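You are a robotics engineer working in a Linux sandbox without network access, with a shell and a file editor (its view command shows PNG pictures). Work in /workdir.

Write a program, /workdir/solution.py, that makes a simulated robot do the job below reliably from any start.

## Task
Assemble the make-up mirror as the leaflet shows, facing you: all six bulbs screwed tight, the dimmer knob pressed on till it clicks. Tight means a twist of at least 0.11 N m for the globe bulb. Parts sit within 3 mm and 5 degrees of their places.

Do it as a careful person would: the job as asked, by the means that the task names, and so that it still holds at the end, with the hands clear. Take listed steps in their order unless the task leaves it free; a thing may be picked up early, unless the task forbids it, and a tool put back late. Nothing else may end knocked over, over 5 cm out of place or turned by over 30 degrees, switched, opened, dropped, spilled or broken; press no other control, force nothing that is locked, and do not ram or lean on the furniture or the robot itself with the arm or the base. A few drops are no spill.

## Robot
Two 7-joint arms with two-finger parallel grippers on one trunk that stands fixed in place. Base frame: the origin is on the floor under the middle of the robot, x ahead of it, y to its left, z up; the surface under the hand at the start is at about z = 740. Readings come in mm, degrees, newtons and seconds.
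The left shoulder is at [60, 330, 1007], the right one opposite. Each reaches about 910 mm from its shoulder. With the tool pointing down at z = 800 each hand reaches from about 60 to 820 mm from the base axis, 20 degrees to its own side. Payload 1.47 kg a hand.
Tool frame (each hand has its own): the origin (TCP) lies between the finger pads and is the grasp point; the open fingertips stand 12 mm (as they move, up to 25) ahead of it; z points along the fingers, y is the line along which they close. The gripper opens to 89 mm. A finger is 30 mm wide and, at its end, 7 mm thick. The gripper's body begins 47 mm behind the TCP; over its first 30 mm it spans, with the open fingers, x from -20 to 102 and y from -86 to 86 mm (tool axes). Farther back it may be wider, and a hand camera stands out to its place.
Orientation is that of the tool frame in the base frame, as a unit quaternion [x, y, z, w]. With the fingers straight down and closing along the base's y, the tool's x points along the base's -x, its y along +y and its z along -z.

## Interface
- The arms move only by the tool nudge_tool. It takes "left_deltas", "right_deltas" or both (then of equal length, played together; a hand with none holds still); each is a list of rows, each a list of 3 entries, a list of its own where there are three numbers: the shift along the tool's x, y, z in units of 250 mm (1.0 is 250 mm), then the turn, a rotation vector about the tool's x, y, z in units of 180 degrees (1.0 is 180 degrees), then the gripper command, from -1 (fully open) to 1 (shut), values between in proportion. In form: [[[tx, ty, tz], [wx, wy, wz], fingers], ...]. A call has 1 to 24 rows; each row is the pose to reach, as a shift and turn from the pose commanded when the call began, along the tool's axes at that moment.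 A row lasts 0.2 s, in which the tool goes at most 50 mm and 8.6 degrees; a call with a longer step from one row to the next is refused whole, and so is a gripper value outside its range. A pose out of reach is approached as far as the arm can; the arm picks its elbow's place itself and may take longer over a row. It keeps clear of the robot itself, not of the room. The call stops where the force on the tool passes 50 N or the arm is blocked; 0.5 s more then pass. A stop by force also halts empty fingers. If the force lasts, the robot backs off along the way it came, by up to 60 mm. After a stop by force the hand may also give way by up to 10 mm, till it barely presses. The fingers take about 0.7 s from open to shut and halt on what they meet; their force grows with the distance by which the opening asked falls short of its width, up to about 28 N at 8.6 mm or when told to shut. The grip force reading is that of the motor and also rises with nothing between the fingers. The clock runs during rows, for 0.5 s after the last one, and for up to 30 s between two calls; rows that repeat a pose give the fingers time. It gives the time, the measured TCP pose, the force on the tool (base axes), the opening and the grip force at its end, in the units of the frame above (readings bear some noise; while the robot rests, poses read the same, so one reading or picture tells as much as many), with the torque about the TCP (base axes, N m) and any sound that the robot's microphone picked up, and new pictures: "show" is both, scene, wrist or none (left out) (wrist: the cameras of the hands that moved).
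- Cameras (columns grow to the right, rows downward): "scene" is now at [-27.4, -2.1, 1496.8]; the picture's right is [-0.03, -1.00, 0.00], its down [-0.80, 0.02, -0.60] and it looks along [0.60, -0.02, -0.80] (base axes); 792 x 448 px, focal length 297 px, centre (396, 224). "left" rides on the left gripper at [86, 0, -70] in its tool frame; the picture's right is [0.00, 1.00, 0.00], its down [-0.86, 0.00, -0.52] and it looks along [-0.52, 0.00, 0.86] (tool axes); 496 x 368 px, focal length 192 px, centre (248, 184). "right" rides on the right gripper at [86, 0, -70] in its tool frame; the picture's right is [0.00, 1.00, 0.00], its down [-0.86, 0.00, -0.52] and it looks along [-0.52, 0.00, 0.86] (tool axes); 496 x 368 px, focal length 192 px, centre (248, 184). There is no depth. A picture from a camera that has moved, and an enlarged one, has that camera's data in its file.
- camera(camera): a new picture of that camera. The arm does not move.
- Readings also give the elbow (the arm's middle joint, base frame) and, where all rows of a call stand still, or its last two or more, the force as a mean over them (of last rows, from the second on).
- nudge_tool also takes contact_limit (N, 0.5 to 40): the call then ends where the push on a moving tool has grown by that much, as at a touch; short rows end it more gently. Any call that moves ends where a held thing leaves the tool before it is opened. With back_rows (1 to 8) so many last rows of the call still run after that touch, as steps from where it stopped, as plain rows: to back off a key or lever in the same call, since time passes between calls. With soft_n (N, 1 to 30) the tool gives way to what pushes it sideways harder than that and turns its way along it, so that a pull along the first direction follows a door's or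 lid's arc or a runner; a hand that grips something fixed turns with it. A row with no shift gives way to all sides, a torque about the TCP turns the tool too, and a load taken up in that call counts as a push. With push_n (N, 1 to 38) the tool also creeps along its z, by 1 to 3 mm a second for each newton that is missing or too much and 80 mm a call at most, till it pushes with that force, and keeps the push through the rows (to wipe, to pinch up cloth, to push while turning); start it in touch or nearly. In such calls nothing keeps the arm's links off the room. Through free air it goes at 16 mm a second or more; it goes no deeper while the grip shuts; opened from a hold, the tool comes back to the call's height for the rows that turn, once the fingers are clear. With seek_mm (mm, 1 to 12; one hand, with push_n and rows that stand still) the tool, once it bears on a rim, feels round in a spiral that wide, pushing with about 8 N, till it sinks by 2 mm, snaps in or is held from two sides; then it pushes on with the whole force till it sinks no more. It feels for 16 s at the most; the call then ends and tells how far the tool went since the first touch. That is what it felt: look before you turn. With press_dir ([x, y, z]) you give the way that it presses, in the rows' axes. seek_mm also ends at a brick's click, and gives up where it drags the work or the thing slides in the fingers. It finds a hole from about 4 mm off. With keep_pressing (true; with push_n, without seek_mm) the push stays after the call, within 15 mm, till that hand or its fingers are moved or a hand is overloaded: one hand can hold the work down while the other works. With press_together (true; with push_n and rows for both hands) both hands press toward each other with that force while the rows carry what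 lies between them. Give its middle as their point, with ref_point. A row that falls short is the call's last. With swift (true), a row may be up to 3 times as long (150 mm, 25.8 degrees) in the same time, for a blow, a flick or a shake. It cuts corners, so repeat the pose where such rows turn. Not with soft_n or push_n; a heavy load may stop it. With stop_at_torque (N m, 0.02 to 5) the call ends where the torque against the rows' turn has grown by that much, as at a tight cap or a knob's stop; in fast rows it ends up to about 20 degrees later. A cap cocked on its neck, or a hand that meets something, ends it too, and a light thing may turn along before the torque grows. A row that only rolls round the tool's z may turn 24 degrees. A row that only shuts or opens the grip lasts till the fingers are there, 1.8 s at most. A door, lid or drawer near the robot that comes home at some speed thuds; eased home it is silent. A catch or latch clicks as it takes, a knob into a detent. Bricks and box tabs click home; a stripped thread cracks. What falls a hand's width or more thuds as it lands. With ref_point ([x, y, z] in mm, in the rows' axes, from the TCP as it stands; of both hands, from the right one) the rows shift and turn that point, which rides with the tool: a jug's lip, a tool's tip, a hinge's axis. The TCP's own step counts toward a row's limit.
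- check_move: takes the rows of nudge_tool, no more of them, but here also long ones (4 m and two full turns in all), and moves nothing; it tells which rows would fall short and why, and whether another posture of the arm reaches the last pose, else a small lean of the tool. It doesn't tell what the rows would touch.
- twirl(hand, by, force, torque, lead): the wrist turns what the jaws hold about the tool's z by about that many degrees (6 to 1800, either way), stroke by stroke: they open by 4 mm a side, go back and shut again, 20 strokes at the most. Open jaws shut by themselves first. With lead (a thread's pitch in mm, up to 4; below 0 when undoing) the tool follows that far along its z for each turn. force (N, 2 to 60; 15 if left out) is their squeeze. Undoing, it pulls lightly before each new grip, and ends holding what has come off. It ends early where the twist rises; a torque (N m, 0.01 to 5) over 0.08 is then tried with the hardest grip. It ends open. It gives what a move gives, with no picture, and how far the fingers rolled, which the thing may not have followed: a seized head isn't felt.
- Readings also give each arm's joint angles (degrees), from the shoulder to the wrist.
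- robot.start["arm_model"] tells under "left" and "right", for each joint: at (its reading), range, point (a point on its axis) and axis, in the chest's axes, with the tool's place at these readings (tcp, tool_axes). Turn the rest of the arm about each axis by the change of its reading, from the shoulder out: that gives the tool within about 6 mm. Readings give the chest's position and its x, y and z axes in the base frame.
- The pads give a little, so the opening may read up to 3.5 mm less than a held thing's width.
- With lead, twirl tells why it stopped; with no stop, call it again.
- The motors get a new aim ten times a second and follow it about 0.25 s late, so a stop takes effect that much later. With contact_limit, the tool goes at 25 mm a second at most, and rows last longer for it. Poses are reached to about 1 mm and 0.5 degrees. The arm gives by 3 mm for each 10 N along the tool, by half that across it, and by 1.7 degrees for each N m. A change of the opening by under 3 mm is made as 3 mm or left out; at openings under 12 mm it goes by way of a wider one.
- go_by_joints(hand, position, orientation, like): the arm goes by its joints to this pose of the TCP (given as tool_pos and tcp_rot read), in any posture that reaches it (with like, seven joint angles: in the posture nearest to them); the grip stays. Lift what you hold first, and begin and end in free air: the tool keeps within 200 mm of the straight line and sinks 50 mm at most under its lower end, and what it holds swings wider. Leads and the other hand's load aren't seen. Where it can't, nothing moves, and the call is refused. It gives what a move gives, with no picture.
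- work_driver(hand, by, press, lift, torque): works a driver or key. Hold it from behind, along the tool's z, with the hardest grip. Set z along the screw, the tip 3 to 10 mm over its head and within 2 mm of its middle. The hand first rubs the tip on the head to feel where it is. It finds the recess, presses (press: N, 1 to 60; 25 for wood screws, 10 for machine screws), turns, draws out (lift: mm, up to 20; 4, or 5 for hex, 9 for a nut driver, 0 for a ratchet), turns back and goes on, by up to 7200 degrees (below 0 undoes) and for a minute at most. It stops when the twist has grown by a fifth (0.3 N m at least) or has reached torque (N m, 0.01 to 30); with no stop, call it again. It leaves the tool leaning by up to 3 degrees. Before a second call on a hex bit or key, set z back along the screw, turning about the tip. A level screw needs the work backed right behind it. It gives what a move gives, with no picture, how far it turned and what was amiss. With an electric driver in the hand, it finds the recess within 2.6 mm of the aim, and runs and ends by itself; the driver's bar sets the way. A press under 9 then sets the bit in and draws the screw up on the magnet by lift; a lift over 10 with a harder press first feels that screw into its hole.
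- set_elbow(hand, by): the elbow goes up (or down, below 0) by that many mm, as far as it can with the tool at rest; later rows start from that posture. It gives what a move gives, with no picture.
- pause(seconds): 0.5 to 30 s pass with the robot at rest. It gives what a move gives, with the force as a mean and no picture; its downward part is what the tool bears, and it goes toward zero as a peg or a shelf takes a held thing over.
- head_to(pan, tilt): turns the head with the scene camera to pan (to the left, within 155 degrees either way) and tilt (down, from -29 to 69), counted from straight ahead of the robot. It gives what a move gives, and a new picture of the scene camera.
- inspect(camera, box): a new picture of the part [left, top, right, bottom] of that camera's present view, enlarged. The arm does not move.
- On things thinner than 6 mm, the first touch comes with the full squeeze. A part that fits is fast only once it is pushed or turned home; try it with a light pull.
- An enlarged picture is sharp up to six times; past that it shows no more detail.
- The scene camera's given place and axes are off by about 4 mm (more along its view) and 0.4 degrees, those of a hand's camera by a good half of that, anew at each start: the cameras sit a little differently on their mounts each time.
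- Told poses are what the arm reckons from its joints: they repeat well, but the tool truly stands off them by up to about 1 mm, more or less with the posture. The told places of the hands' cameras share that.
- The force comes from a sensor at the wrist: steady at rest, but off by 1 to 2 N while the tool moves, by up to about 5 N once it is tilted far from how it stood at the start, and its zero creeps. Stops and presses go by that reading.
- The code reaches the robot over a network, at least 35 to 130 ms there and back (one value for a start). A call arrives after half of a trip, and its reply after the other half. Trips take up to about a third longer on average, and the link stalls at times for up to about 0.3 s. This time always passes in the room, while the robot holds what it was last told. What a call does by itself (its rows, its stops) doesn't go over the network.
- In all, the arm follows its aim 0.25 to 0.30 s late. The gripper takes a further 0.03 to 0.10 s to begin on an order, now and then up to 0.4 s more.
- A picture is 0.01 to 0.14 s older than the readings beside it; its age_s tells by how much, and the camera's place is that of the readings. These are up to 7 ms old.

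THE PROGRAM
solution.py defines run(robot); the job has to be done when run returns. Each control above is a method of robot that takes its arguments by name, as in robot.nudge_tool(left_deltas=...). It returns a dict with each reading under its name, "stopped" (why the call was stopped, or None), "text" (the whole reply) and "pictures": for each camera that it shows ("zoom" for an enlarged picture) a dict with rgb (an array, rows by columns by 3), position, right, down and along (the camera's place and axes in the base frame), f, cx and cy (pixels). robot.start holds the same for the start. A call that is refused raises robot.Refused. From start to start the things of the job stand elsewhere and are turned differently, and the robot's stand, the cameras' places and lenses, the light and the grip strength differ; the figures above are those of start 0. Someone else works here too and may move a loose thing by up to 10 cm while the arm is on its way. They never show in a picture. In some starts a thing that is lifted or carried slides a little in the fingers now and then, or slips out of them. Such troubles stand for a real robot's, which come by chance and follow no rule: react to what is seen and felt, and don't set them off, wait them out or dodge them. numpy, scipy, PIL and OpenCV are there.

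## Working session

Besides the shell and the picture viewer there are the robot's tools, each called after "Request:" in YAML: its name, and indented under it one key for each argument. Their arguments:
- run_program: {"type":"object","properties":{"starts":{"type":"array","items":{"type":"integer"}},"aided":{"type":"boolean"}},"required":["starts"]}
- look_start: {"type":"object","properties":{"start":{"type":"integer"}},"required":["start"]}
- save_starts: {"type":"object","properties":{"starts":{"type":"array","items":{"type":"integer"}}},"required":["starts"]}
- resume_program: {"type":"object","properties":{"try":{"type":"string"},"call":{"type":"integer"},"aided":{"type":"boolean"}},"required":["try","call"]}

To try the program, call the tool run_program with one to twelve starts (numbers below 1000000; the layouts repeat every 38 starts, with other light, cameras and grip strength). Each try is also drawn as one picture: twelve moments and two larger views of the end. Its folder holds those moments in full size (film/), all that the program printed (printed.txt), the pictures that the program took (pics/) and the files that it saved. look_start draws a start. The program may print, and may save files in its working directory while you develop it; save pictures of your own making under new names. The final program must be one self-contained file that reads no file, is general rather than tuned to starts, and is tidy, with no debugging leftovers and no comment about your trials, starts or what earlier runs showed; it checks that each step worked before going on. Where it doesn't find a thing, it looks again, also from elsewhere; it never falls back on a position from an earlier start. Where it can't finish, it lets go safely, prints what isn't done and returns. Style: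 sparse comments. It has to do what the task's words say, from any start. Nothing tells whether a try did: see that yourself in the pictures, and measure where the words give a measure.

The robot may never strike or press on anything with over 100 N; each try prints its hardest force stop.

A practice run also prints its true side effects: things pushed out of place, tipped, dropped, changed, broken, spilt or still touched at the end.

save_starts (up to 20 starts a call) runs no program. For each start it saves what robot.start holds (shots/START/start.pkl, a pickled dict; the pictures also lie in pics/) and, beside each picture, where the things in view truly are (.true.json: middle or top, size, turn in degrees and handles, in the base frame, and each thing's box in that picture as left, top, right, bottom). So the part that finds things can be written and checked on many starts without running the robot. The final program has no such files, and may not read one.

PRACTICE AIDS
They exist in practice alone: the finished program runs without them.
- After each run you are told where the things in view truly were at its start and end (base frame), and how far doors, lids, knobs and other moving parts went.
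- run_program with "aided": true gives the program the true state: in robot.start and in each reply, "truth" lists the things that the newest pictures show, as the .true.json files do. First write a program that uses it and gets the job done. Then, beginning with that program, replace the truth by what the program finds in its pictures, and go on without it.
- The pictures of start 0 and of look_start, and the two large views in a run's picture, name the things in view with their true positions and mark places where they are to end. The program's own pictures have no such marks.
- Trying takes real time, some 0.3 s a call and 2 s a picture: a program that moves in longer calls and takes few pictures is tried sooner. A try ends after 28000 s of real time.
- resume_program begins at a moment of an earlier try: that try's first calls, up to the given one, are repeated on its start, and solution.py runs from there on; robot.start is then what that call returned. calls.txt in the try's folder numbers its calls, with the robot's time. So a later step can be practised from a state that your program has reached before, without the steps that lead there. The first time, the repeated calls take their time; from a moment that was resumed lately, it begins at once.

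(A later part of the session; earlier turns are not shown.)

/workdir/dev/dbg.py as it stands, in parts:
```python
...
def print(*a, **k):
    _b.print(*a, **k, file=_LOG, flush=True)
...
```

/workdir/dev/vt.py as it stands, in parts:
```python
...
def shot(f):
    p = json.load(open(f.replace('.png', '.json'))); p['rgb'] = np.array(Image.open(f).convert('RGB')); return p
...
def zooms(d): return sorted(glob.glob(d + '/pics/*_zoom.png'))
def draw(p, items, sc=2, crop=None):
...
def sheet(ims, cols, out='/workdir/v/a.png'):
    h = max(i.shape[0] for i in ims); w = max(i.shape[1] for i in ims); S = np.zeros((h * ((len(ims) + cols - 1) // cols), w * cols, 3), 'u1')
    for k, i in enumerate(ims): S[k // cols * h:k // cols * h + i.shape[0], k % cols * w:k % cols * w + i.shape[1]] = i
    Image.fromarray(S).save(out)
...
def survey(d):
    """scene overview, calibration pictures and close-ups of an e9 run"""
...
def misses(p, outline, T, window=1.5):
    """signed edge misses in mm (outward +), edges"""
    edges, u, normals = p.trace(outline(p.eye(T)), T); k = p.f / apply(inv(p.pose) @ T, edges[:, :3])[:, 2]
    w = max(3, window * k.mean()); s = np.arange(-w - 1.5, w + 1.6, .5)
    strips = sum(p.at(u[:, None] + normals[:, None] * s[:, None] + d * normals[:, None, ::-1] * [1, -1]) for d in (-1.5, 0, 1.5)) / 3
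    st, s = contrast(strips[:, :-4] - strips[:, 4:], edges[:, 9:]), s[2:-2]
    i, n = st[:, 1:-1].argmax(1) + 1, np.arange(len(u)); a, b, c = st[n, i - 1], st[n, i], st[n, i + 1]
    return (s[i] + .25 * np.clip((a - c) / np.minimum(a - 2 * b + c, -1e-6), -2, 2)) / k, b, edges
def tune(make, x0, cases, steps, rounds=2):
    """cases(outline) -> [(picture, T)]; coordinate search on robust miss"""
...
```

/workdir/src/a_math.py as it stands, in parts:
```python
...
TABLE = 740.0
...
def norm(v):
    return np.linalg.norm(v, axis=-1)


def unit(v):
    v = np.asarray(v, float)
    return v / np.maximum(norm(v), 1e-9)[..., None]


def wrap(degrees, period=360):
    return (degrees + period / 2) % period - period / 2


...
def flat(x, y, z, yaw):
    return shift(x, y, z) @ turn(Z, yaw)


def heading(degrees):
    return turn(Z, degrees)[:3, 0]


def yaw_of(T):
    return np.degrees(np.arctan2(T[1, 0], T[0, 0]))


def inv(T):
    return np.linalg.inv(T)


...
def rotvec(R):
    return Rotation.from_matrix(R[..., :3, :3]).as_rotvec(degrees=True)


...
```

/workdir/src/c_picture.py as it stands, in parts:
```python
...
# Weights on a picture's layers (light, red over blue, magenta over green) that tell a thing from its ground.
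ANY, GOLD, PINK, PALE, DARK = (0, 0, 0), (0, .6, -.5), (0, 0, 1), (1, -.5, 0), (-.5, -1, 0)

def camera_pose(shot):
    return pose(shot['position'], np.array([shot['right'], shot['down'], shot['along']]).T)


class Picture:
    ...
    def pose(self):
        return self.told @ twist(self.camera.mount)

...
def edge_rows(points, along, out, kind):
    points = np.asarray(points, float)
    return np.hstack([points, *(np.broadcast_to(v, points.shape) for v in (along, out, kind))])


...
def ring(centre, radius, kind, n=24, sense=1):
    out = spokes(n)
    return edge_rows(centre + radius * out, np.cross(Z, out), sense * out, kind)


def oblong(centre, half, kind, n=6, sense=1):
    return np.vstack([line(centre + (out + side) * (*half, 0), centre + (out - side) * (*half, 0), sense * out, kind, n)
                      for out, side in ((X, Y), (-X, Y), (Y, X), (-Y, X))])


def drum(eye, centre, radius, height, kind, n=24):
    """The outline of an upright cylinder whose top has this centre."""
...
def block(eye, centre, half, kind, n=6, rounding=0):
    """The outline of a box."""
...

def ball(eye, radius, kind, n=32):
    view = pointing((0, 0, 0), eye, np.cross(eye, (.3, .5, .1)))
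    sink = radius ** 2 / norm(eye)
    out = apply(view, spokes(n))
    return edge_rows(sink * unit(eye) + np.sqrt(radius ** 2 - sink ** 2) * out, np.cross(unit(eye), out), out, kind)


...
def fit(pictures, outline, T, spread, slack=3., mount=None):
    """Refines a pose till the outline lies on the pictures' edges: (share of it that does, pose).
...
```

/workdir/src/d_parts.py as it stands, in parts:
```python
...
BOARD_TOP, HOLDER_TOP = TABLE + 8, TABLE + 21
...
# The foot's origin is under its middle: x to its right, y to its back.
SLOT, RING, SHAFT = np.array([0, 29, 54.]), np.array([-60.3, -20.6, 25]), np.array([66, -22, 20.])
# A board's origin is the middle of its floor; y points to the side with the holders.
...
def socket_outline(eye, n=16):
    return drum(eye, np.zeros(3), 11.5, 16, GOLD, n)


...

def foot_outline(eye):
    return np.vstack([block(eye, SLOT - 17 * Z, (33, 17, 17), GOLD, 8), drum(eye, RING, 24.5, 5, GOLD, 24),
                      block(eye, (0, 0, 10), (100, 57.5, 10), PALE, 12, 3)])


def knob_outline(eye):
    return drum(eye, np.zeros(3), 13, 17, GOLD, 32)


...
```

View /workdir/v/a.png

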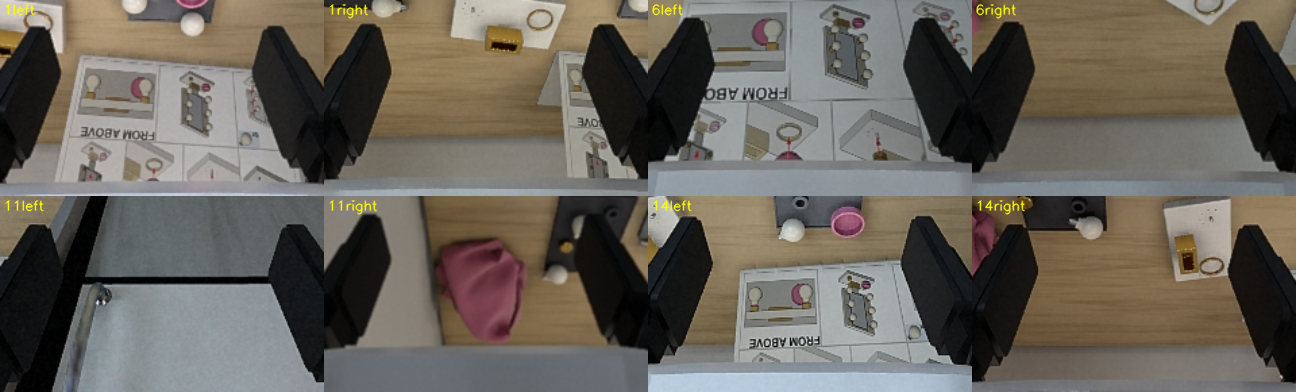

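```bash
cd /workdir; cat > dev/t3.py <<'E'
exec(open('/workdir/dev/vt.py').read())
N=pose([86,0,-70],np.array([[0,1,0],[-.856,0,-.517],[-.517,0,.856]]).T)
for d in ('010_start1','010_start14'):
    log={int(l.split()[0][1:]):l for l in open(f'/workdir/runs/{d}/log.txt') if l.startswith('#')}
    for f in zooms('/workdir/runs/'+d)[4:16]:
        n=int(os.path.basename(f)[:3]); l=log[max(k for k in log if k<n)]; p=np.array(re.search(r'p=\[(.*?)\]',l).group(1).split(),float)
        C=camera_pose(shot(f)); T=C@inv(N); print(d,n,l.split()[3],'base',T[:3,3]-p,'tool',T[:3,:3].T@(T[:3,3]-p))
E
python3 dev/t3.py; cat runs/010_start1/pics/011_zoom.json
```

```text
010_start1 11 L base [ 0.42 -0.71  1.22] tool [ 0.42  0.71 -1.22]
010_start1 14 L base [2.34 1.4  1.16] tool [-1.78 -2.07 -1.17]
010_start1 16 L base [-190.87 -249.98  129.37] tool [  93.81 -299.92 -130.03]
010_start1 18 L base [76.25 -8.26  8.43] tool [-76.24  -8.33  -8.46]
010_start1 21 L base [-53.8   76.42  -4.26] tool [-16.79  92.    -2.84]
010_start1 24 L base [-64.1  -75.52   2.15] tool [ 8.05 98.74  1.37]
010_start1 28 R base [ 242.42  296.52 -131.25] tool [-184.61  295.8   205.77]
010_start1 32 R base [ 0.19 -2.61  0.69] tool [-2.16  1.48 -0.69]
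010_start1 35 R base [-72.27 341.65 132.55] tool [-274.98 -215.81 -131.66]
010_start1 37 R base [  6.17 290.41 138.75] tool [-191.59  217.68 -139.81]
010_start1 40 R base [201.81 254.35  61.05] tool [ -37.46 -322.7   -60.12]
010_start1 42 R base [-129.64  -69.93    1.75] tool [-129.47   70.25   -1.64]
010_start14 11 L base [ 0.32 -0.62  0.76] tool [ 0.32  0.62 -0.76]
010_start14 14 L base [ 1.64 -1.53  1.4 ] tool [ 1.23 -1.88 -1.4 ]
010_start14 16 L base [-186.96 -283.46  136.8 ] tool [  78.07 -330.03 -137.84]
010_start14 19 L base [190.31 138.37   8.6 ] tool [-181.45  138.66   57.33]
010_start14 21 L base [-104.58 -166.6    -3.88] tool [172.51 -43.26  84.14]
010_start14 23 L base [-111.05   97.51   -0.7 ] tool [  7.94 147.51   4.64]
010_start14 27 R base [ 219.    251.42 -133.67] tool [ -76.2  -332.75  111.9 ]
010_start14 31 R base [-0.22 -1.95 -0.53] tool [1.58 1.17 0.54]
010_start14 34 R base [-174.98  327.45  133.15] tool [  76.04 -363.48 -132.99]
010_start14 36 R base [-70.67 265.67 130.42] tool [ 224.8   158.47 -130.1 ]
010_start14 39 R base [181.09 373.81  52.44] tool [-187.19  374.27   12.43]
010_start14 41 R base [-48.13 -57.96  -0.3 ] tool [ -6.84 -75.03  -0.08]
{"position": [481.8, -66.5, 1061.0], "right": [-0.0024, -1.0, 0.0018], "down": [-0.8547, 0.0029, 0.5192], "along": [-0.5192, -0.0002, -0.8547], "f": 315.3, "cx": 219.2, "cy": 279.3, "age_s": 0.11}
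```

```bash
cd /workdir; python3 - <<'E'
import re
s=open('src/d_parts.py').read()
s=s.replace("""    return drum(eye, np.zeros(3), 11.5, 16, GOLD, n)""","""    return drum(eye, -2.3 * Z, 10.7, 13.7, GOLD, n)""")
open('src/d_parts.py','w').write(s)
E
cat >> dev/vt.py <<'E'
def surveys():
    Ss = [survey(d) for d in sorted(glob.glob('/workdir/runs/010*'))]
    for S in Ss:
        for hd in ('left', 'right'):
            P = S['cal'][hd]; fit(P, frame_outline, S['F'], (8, 8, .7, .1, .1, 2), 6, mount=(2.5, 2.5, 5, .25, .25, .25))
    return Ss
def tpose(t):
    c = t['centre']; n = t['name']
    if 'foot' in n: return flat(c[0], c[1], TABLE, t['yaw'])
    if 'knob' in n or 'dish' in n: return flat(c[0], c[1], t['foot_top_z'][1], t['yaw'])
    if 'board' in n: return flat(c[0], c[1], BOARD_TOP, t['yaw'] + 90)
E
cat > dev/t2.py <<'E'
exec(open('/workdir/dev/vt.py').read())
Ss=surveys(); ims=[]
for key,o,spread in (('foot',foot_outline,(5,5,.5,.2,.2,3)),('knob',knob_outline,(5,5,.5,.2,.2,0)),('dish',dish_outline,(5,5,.5,.2,.2,0))):
  for S in Ss:
    for t,p in S['close']:
        if key in t['name']:
            T0=tpose(t); sh,T=fit([p],o,T0,spread,3); print(key,round(sh,2),T[:3,3]-T0[:3,3],round(wrap(yaw_of(T)-yaw_of(T0)),2),t['tilt'],np.median(np.abs(misses(p,o,T)[0])).round(2))
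            ims.append(draw(p,[(o,T)],1.0 if key=='foot' else 2.5,crop=330))
sheet(ims,4)
E
time python3 dev/t2.py
```

```text
foot 0.38 [ 1.27  0.35 -0.49] 0.13 0 1.02
foot 0.4 [-0.02  0.57  0.11] -0.36 0 1.42
foot 0.62 [ 2.03  0.04 -0.72] -0.17 0 0.44
foot 0.44 [-1.05 -1.15 -0.32] -0.11 0 0.75
knob 0.53 [ 1.61  0.84 -0.1 ] 0.0 0 0.45
knob 0.47 [-0.3   0.57 -0.06] -0.0 0 0.67
knob 0.55 [-0.19 -0.16 -0.06] -0.0 0 0.38
knob 0.29 [0.43 0.57 0.03] 0.0 0 0.77
dish 0.58 [-0.43  2.4  -0.16] -0.0 0 0.11
dish 0.88 [ 0.61  0.48 -0.55] 0.0 0 0.2
dish 0.55 [ 0.7  -0.4  -0.08] -0.0 0 0.21
dish 0.72 [-1.2  -1.49 -0.41] -0.0 0 0.17
real	0m6.684s
user	0m4.679s
sys	0m1.979s
```

View /workdir/v/a.png

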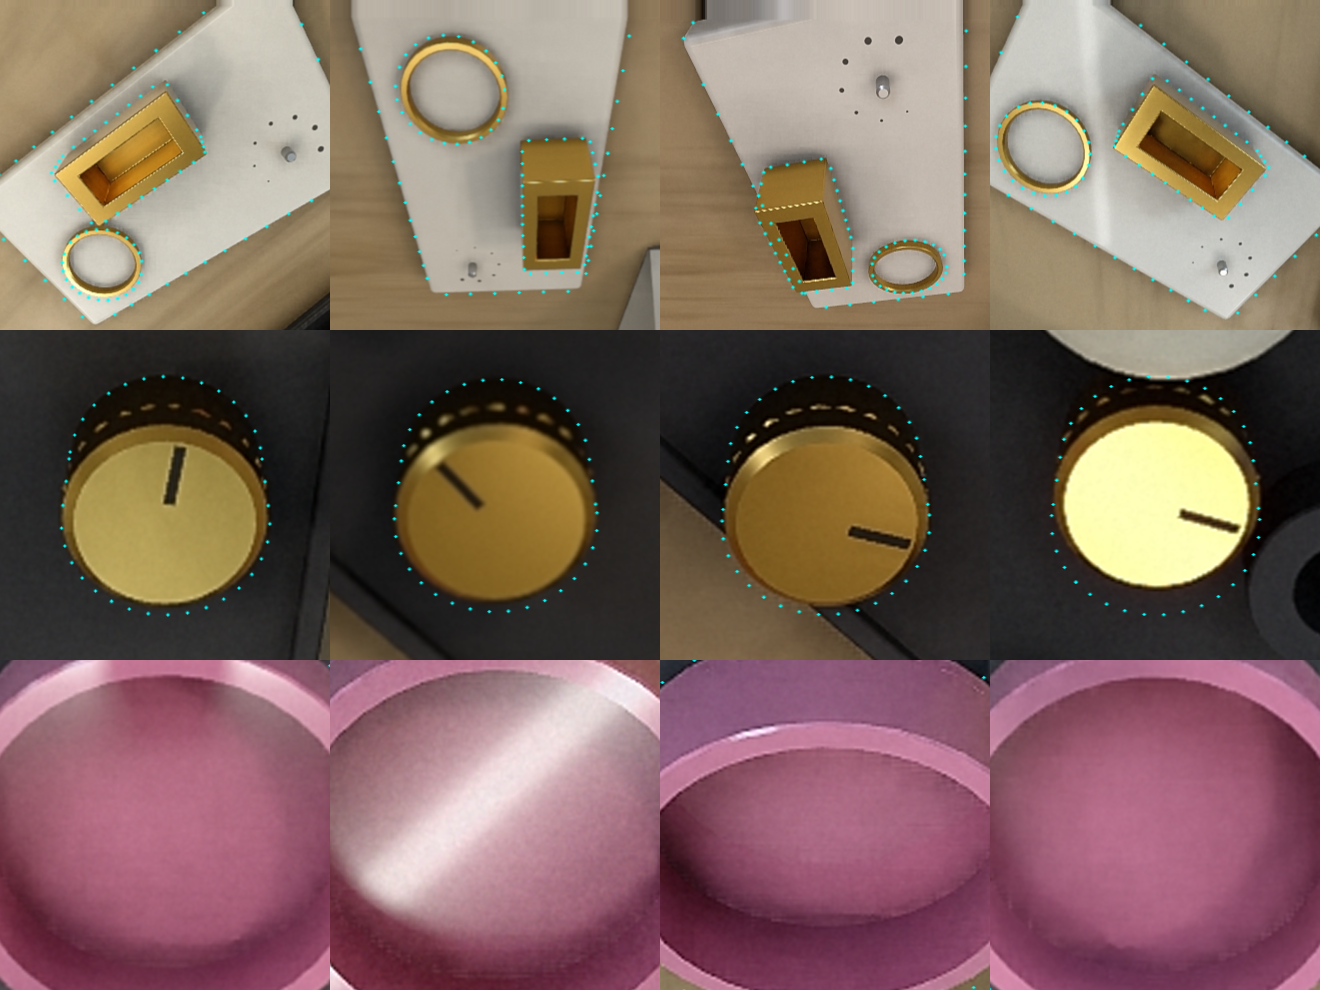

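```bash
cd /workdir; cat > dev/t2.py <<'E'
exec(open('/workdir/dev/vt.py').read())
Ss=surveys(); ims=[]
def o(eye): return np.vstack([oblong(SLOT,(33,17),GOLD,8),oblong(SLOT,(23.75,9.65),GOLD,8),oblong(SLOT*[1,1,0]+20*Z,(33,17),GOLD,4),ring(RING,24.5,GOLD),ring(RING,20.5,GOLD),oblong(20*Z,(100,57.5),PALE,10),ring(SHAFT,3,ANY,8),ring(SHAFT+12*Z,3,ANY,8)])
for S in Ss:
    for t,p in S['close']:
        if 'foot' in t['name']:
            T0=tpose(t); ims.append(draw(p,[(o,T0)],1.3)); print(p.eye(T0))
sheet(ims,2)
E
time python3 dev/t2.py
```

```text
[ 50.05  72.17 246.9 ]
[-157.73    7.97  207.44]
[155.65 -27.56 200.99]
[-47.49  70.9  246.07]
real	0m3.764s
user	0m3.340s
sys	0m0.402s
```

View /workdir/v/a.png

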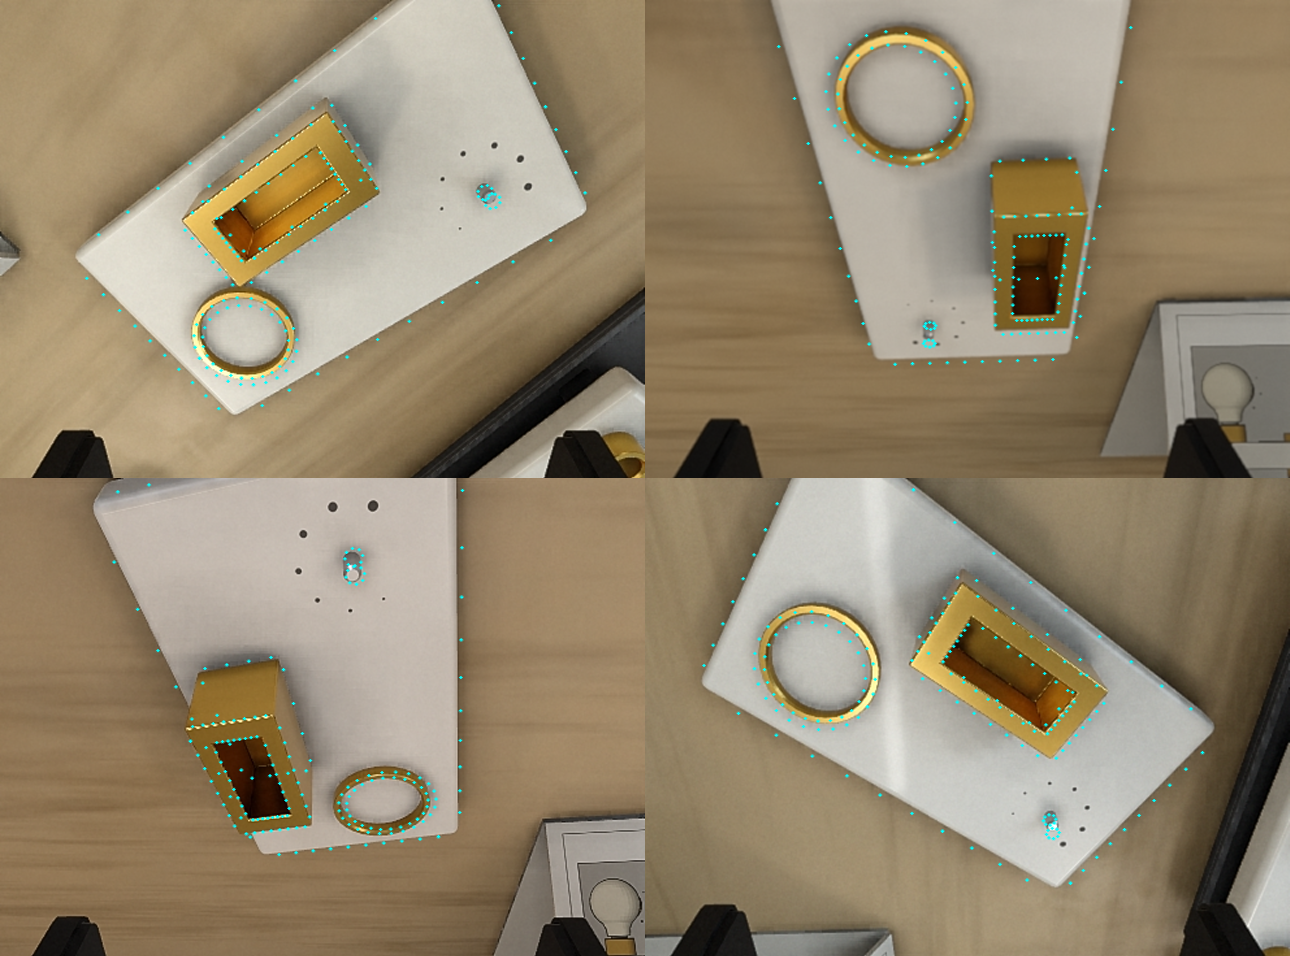

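```bash
cd /workdir; cat > dev/t2.py <<'E'
exec(open('/workdir/dev/vt.py').read())
Ss=surveys(); ims=[]
SHADE=(-1,0,0)
def torus(eye,centre,R,r,kind,n=24):
    rows=[]
    for sense in (1,-1):
        e=ring(centre,R,kind,n); out=unit(np.cross(e[:,3:6],eye-e[:,:3])); out*=sense*np.sign((out*e[:,6:9]).sum(1))[:,None]
        e[:,:3]+=r*out; e[:,6:9]=out; rows.append(e)
    return np.vstack(rows)
def make(bx,by,y,sx,sy,rx,ry,R,r,rz,rnd,dx,dy,dr):
    def o(eye):
        S=np.array([0,y,54.])
        dots=[ring(np.array([dx,dy,20.2])+dr*heading(210-40*k),.5+.18*k,SHADE,4) for k in range(3,7)]
        return np.vstack([oblong(S,(bx,by),GOLD,6),oblong(S,(sx,sy),SHADE,5),torus(eye,np.array([rx,ry,rz]),R,r,GOLD,16),block(eye,(0,0,10),(100,57.5,10),PALE,12,rnd)]+dots)
    return o
C=[(p,tpose(t)) for S in Ss for t,p in S['close'] if 'foot' in t['name']]
def cases(o): return [(p,fit([p],o,T,(3,3,3,1,1,2),2.5)[1]) for p,T in C]
x=tune(make,[33,17,29,23.75,9.65,-60,-19.5,22.5,2,22,3,66,-22,18.5],cases,[.4,.4,.4,.3,.3,.4,.4,.3,.3,.6,1,.4,.4,.3],3)
o=make(*x)
for p,T0 in C:
    sh,T=fit([p],o,T0,(3,3,3,1,1,2),2.5);print(sh,T[:3,3]-T0[:3,3],rotvec(inv(T0)@T)); ims.append(draw(p,[(o,T)],1.3))
sheet(ims,2)
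E
time python3 dev/t2.py
```

```text
[ 32.2   17.    29.    23.75   9.65 -60.4  -18.3   22.5    2.3   22.6    3.    66.   -22.4   18.5 ] (np.float64(0.25914414580102063), np.float64(0.1726001819957008))
[ 32.2   16.8   29.    23.6    9.5  -60.2  -18.3   22.65   2.3   22.6    3.    66.2  -22.2   18.5 ] (np.float64(0.23741753695884285), np.float64(0.15885414701399383))
[ 32.2   16.8   29.    23.6    9.5  -60.2  -18.3   22.65   2.3   22.8    3.    66.2  -22.2   18.5 ] (np.float64(0.23619585279485156), np.float64(0.163020433906985))
0.90625 [ 0.13  0.08 -2.8 ] [-0.25  0.01  0.1 ]
0.8770491803278688 [ 1.62 -0.48 -3.21] [-0.51  0.11 -0.33]
0.9032258064516129 [ 2.56 -0.15 -2.06] [-0.18  0.18  0.29]
0.8976377952755905 [-0.2  -0.76 -2.44] [-0.04  0.32  0.35]
real	0m27.262s
user	0m26.955s
sys	0m0.244s
```

View /workdir/v/a.png

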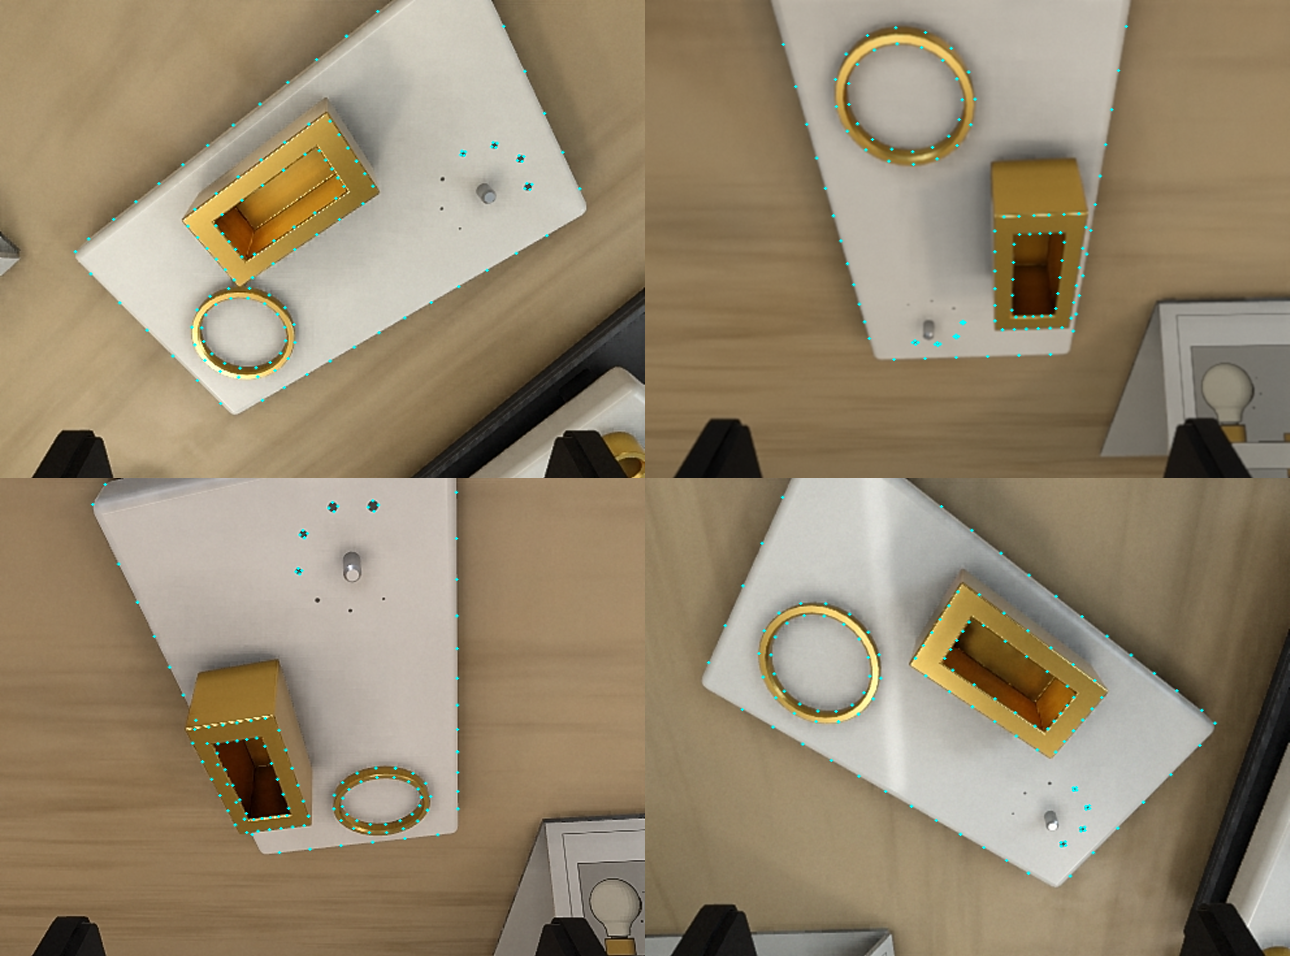

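```bash
cd /workdir; python3 - <<'E'
s=open('src/d_parts.py').read()
s=s.replace("drum(eye, -2.3 * Z, 10.7, 13.7, GOLD, n)","drum(eye, np.zeros(3), 10.7, 13.7, GOLD, n)")
a=s.index("def foot_outline"); b=s.index("def knob_outline")
s=s[:a]+'''def foot_outline(eye):
    dots = [ring(SHAFT + 18.5 * heading(210 - 40 * k), .5 + .18 * k, SHADE, 4) for k in range(3, 7)]
    return np.vstack([oblong(SLOT, (32.2, 16.8), GOLD, 6), oblong(SLOT, (23.6, 9.5), SHADE, 5),
                      hoop(eye, RING + 2.8 * Z, 22.65, 2.3, GOLD, 16), block(eye, (0, 0, 10), (100, 57.5, 10), PALE, 12, 3)]
                     + dots * int(norm(eye) < 400))


'''+s[b:]
s=s.replace("np.array([-60.3, -20.6, 25]), np.array([66, -22, 20.])","np.array([-60, -18.2, 20]), np.array([66, -22, 20.])")
open('src/d_parts.py','w').write(s)
s=open('src/c_picture.py').read()
s=s.replace("ANY, GOLD, PINK, PALE, DARK = (0, 0, 0), (0, .6, -.5), (0, 0, 1), (1, -.5, 0), (-.5, -1, 0)","ANY, GOLD, PINK, PALE, DARK, SHADE = (0, 0, 0), (0, .6, -.5), (0, 0, 1), (1, -.5, 0), (-.5, -1, 0), (-1, 0, 0)")
s=s.replace('''def ball(eye''','''def hoop(eye, centre, radius, thickness, kind, n=24):
    """Both outlines of a ring of round section."""
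    rows = []
    for sense in (1, -1):
        e = ring(centre, radius, kind, n)
        out = unit(np.cross(e[:, 3:6], eye - e[:, :3]))
        out *= sense * np.sign((out * e[:, 6:9]).sum(1))[:, None]
        rows.append(edge_rows(e[:, :3] + thickness * out, e[:, 3:6], out, kind))
    return np.vstack(rows)


def ball(eye''')
open('src/c_picture.py','w').write(s)
E
cat > dev/t2.py <<'E'
exec(open('/workdir/dev/vt.py').read())
Ss=surveys(); ims=[]
for S in Ss: print([S['cams'][h].mount for h in ('left','right')])
def show(key,o,spread,sc=1.3,crop=330):
  for S in Ss:
    for t,p in S['close']:
        if key in t['name']:
            T0=tpose(t); sh,T=fit([p],o,T0,spread,3); print(key,round(sh,2),T[:3,3]-T0[:3,3],rotvec(inv(T0)@T),t['tilt'],np.median(np.abs(misses(p,o,T)[0])).round(2))
            if sc: ims.append(draw(p,[(o,T)],sc,crop=crop))
show('foot',foot_outline,(3,3,3,1,1,2),0)
def mk(r,z,r2):
    return lambda eye: np.vstack([ring(np.array([0,0,z]),r,(.6,.4,-.3),32),ring(np.zeros(3),r2,ANY,16)])
C=[(p,tpose(t)) for S in Ss for t,p in S['close'] if 'knob' in t['name']]
x=tune(mk,[12.7,-1.5,11.3],lambda o:[(p,fit([p],o,T,(3,3,.5,.3,.3,0),2.5)[1]) for p,T in C],[.2,.4,.2]); show('knob',mk(*x),(3,3,.5,.3,.3,0),2.5)
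def mk(r,ri,rb,zb):
    def o(eye):
        a=drum(eye,np.zeros(3),r,-zb,PINK,32); a=a[np.abs(a[:,5])<.5]; a[a[:,2]<-1,:2]*=rb/r
        return np.vstack([a,ring(np.zeros(3),ri,ANY,16)])
    return o
C=[(p,tpose(t)) for S in Ss for t,p in S['close'] if 'dish' in t['name']]
x=tune(mk,[28,24.5,26,-18],lambda o:[(p,fit([p],o,T,(3,3,.5,1,1,0),2.5)[1]) for p,T in C],[.3,.3,1,2]); show('dish',mk(*x),(3,3,.5,1,1,0),1.2)
sheet(ims,4)
E
time python3 dev/t2.py
```

```text
[array([ 1.82, -1.56,  0.32,  0.03, -0.  , -0.03]), array([-1.24, -0.18, -0.99, -0.08, -0.11, -0.06])]
[array([-2.13, -1.26,  8.35, -0.07, -0.16, -0.05]), array([ 0.32,  1.4 , -6.4 , -0.11,  0.08,  0.04])]
[array([ 0.27,  0.55, -1.74, -0.02, -0.04, -0.01]), array([-0.83, -2.81, -1.21,  0.04, -0.13, -0.06])]
[array([-1.05,  1.69, -1.59,  0.04, -0.06, -0.03]), array([ 1.46,  0.81, -1.41, -0.03, -0.1 , -0.07])]
foot 0.91 [ 0.11  0.11 -0.57] [-0.28  0.03  0.07] 0 0.17
foot 0.88 [ 0.78 -0.49 -1.08] [-0.52  0.   -0.34] 0 0.17
foot 0.9 [ 1.78 -0.13  0.05] [-0.14  0.24  0.26] 0 0.13
foot 0.91 [-0.16 -0.79 -0.1 ] [-0.09  0.28  0.35] 0 0.14
[13.1 -2.3 11.7] (np.float64(0.17531780176587394), np.float64(0.09346929432526777))
[13.1 -2.9 11.7] (np.float64(0.15929103597556105), np.float64(0.14871825824178797))
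knob 0.98 [0.35 0.95 0.11] [-0.03 -0.02  0.  ] 0 0.17
knob 0.94 [ 0.25 -0.18  0.2 ] [-0.    0.07  0.  ] 0 0.15
knob 0.98 [ 0.81 -0.98  0.  ] [0.01 0.01 0.  ] 0 0.17
knob 1.0 [-0.67 -0.33  0.08] [ 0.01 -0.03  0.  ] 0 0.11
[ 28.3  24.2  28.  -16. ] (np.float64(0.09583308760063362), np.float64(0.08735023271351378))
[ 28.   24.2  28.  -16. ] (np.float64(0.06207660837671904), np.float64(0.08152497447214552))
dish 1.0 [-0.33  2.39 -0.01] [-0.36  0.08  0.  ] 0 0.04
dish 0.96 [0.62 0.53 0.74] [ 0.22 -0.08  0.  ] 0 0.07
dish 1.0 [-0.18 -0.38  0.28] [-0.11 -0.12 -0.  ] 0 0.1
dish 1.0 [-0.99 -1.47  0.39] [ 0.2  -0.06 -0.  ] 0 0.1
real	0m11.181s
user	0m10.710s
sys	0m0.396s
```

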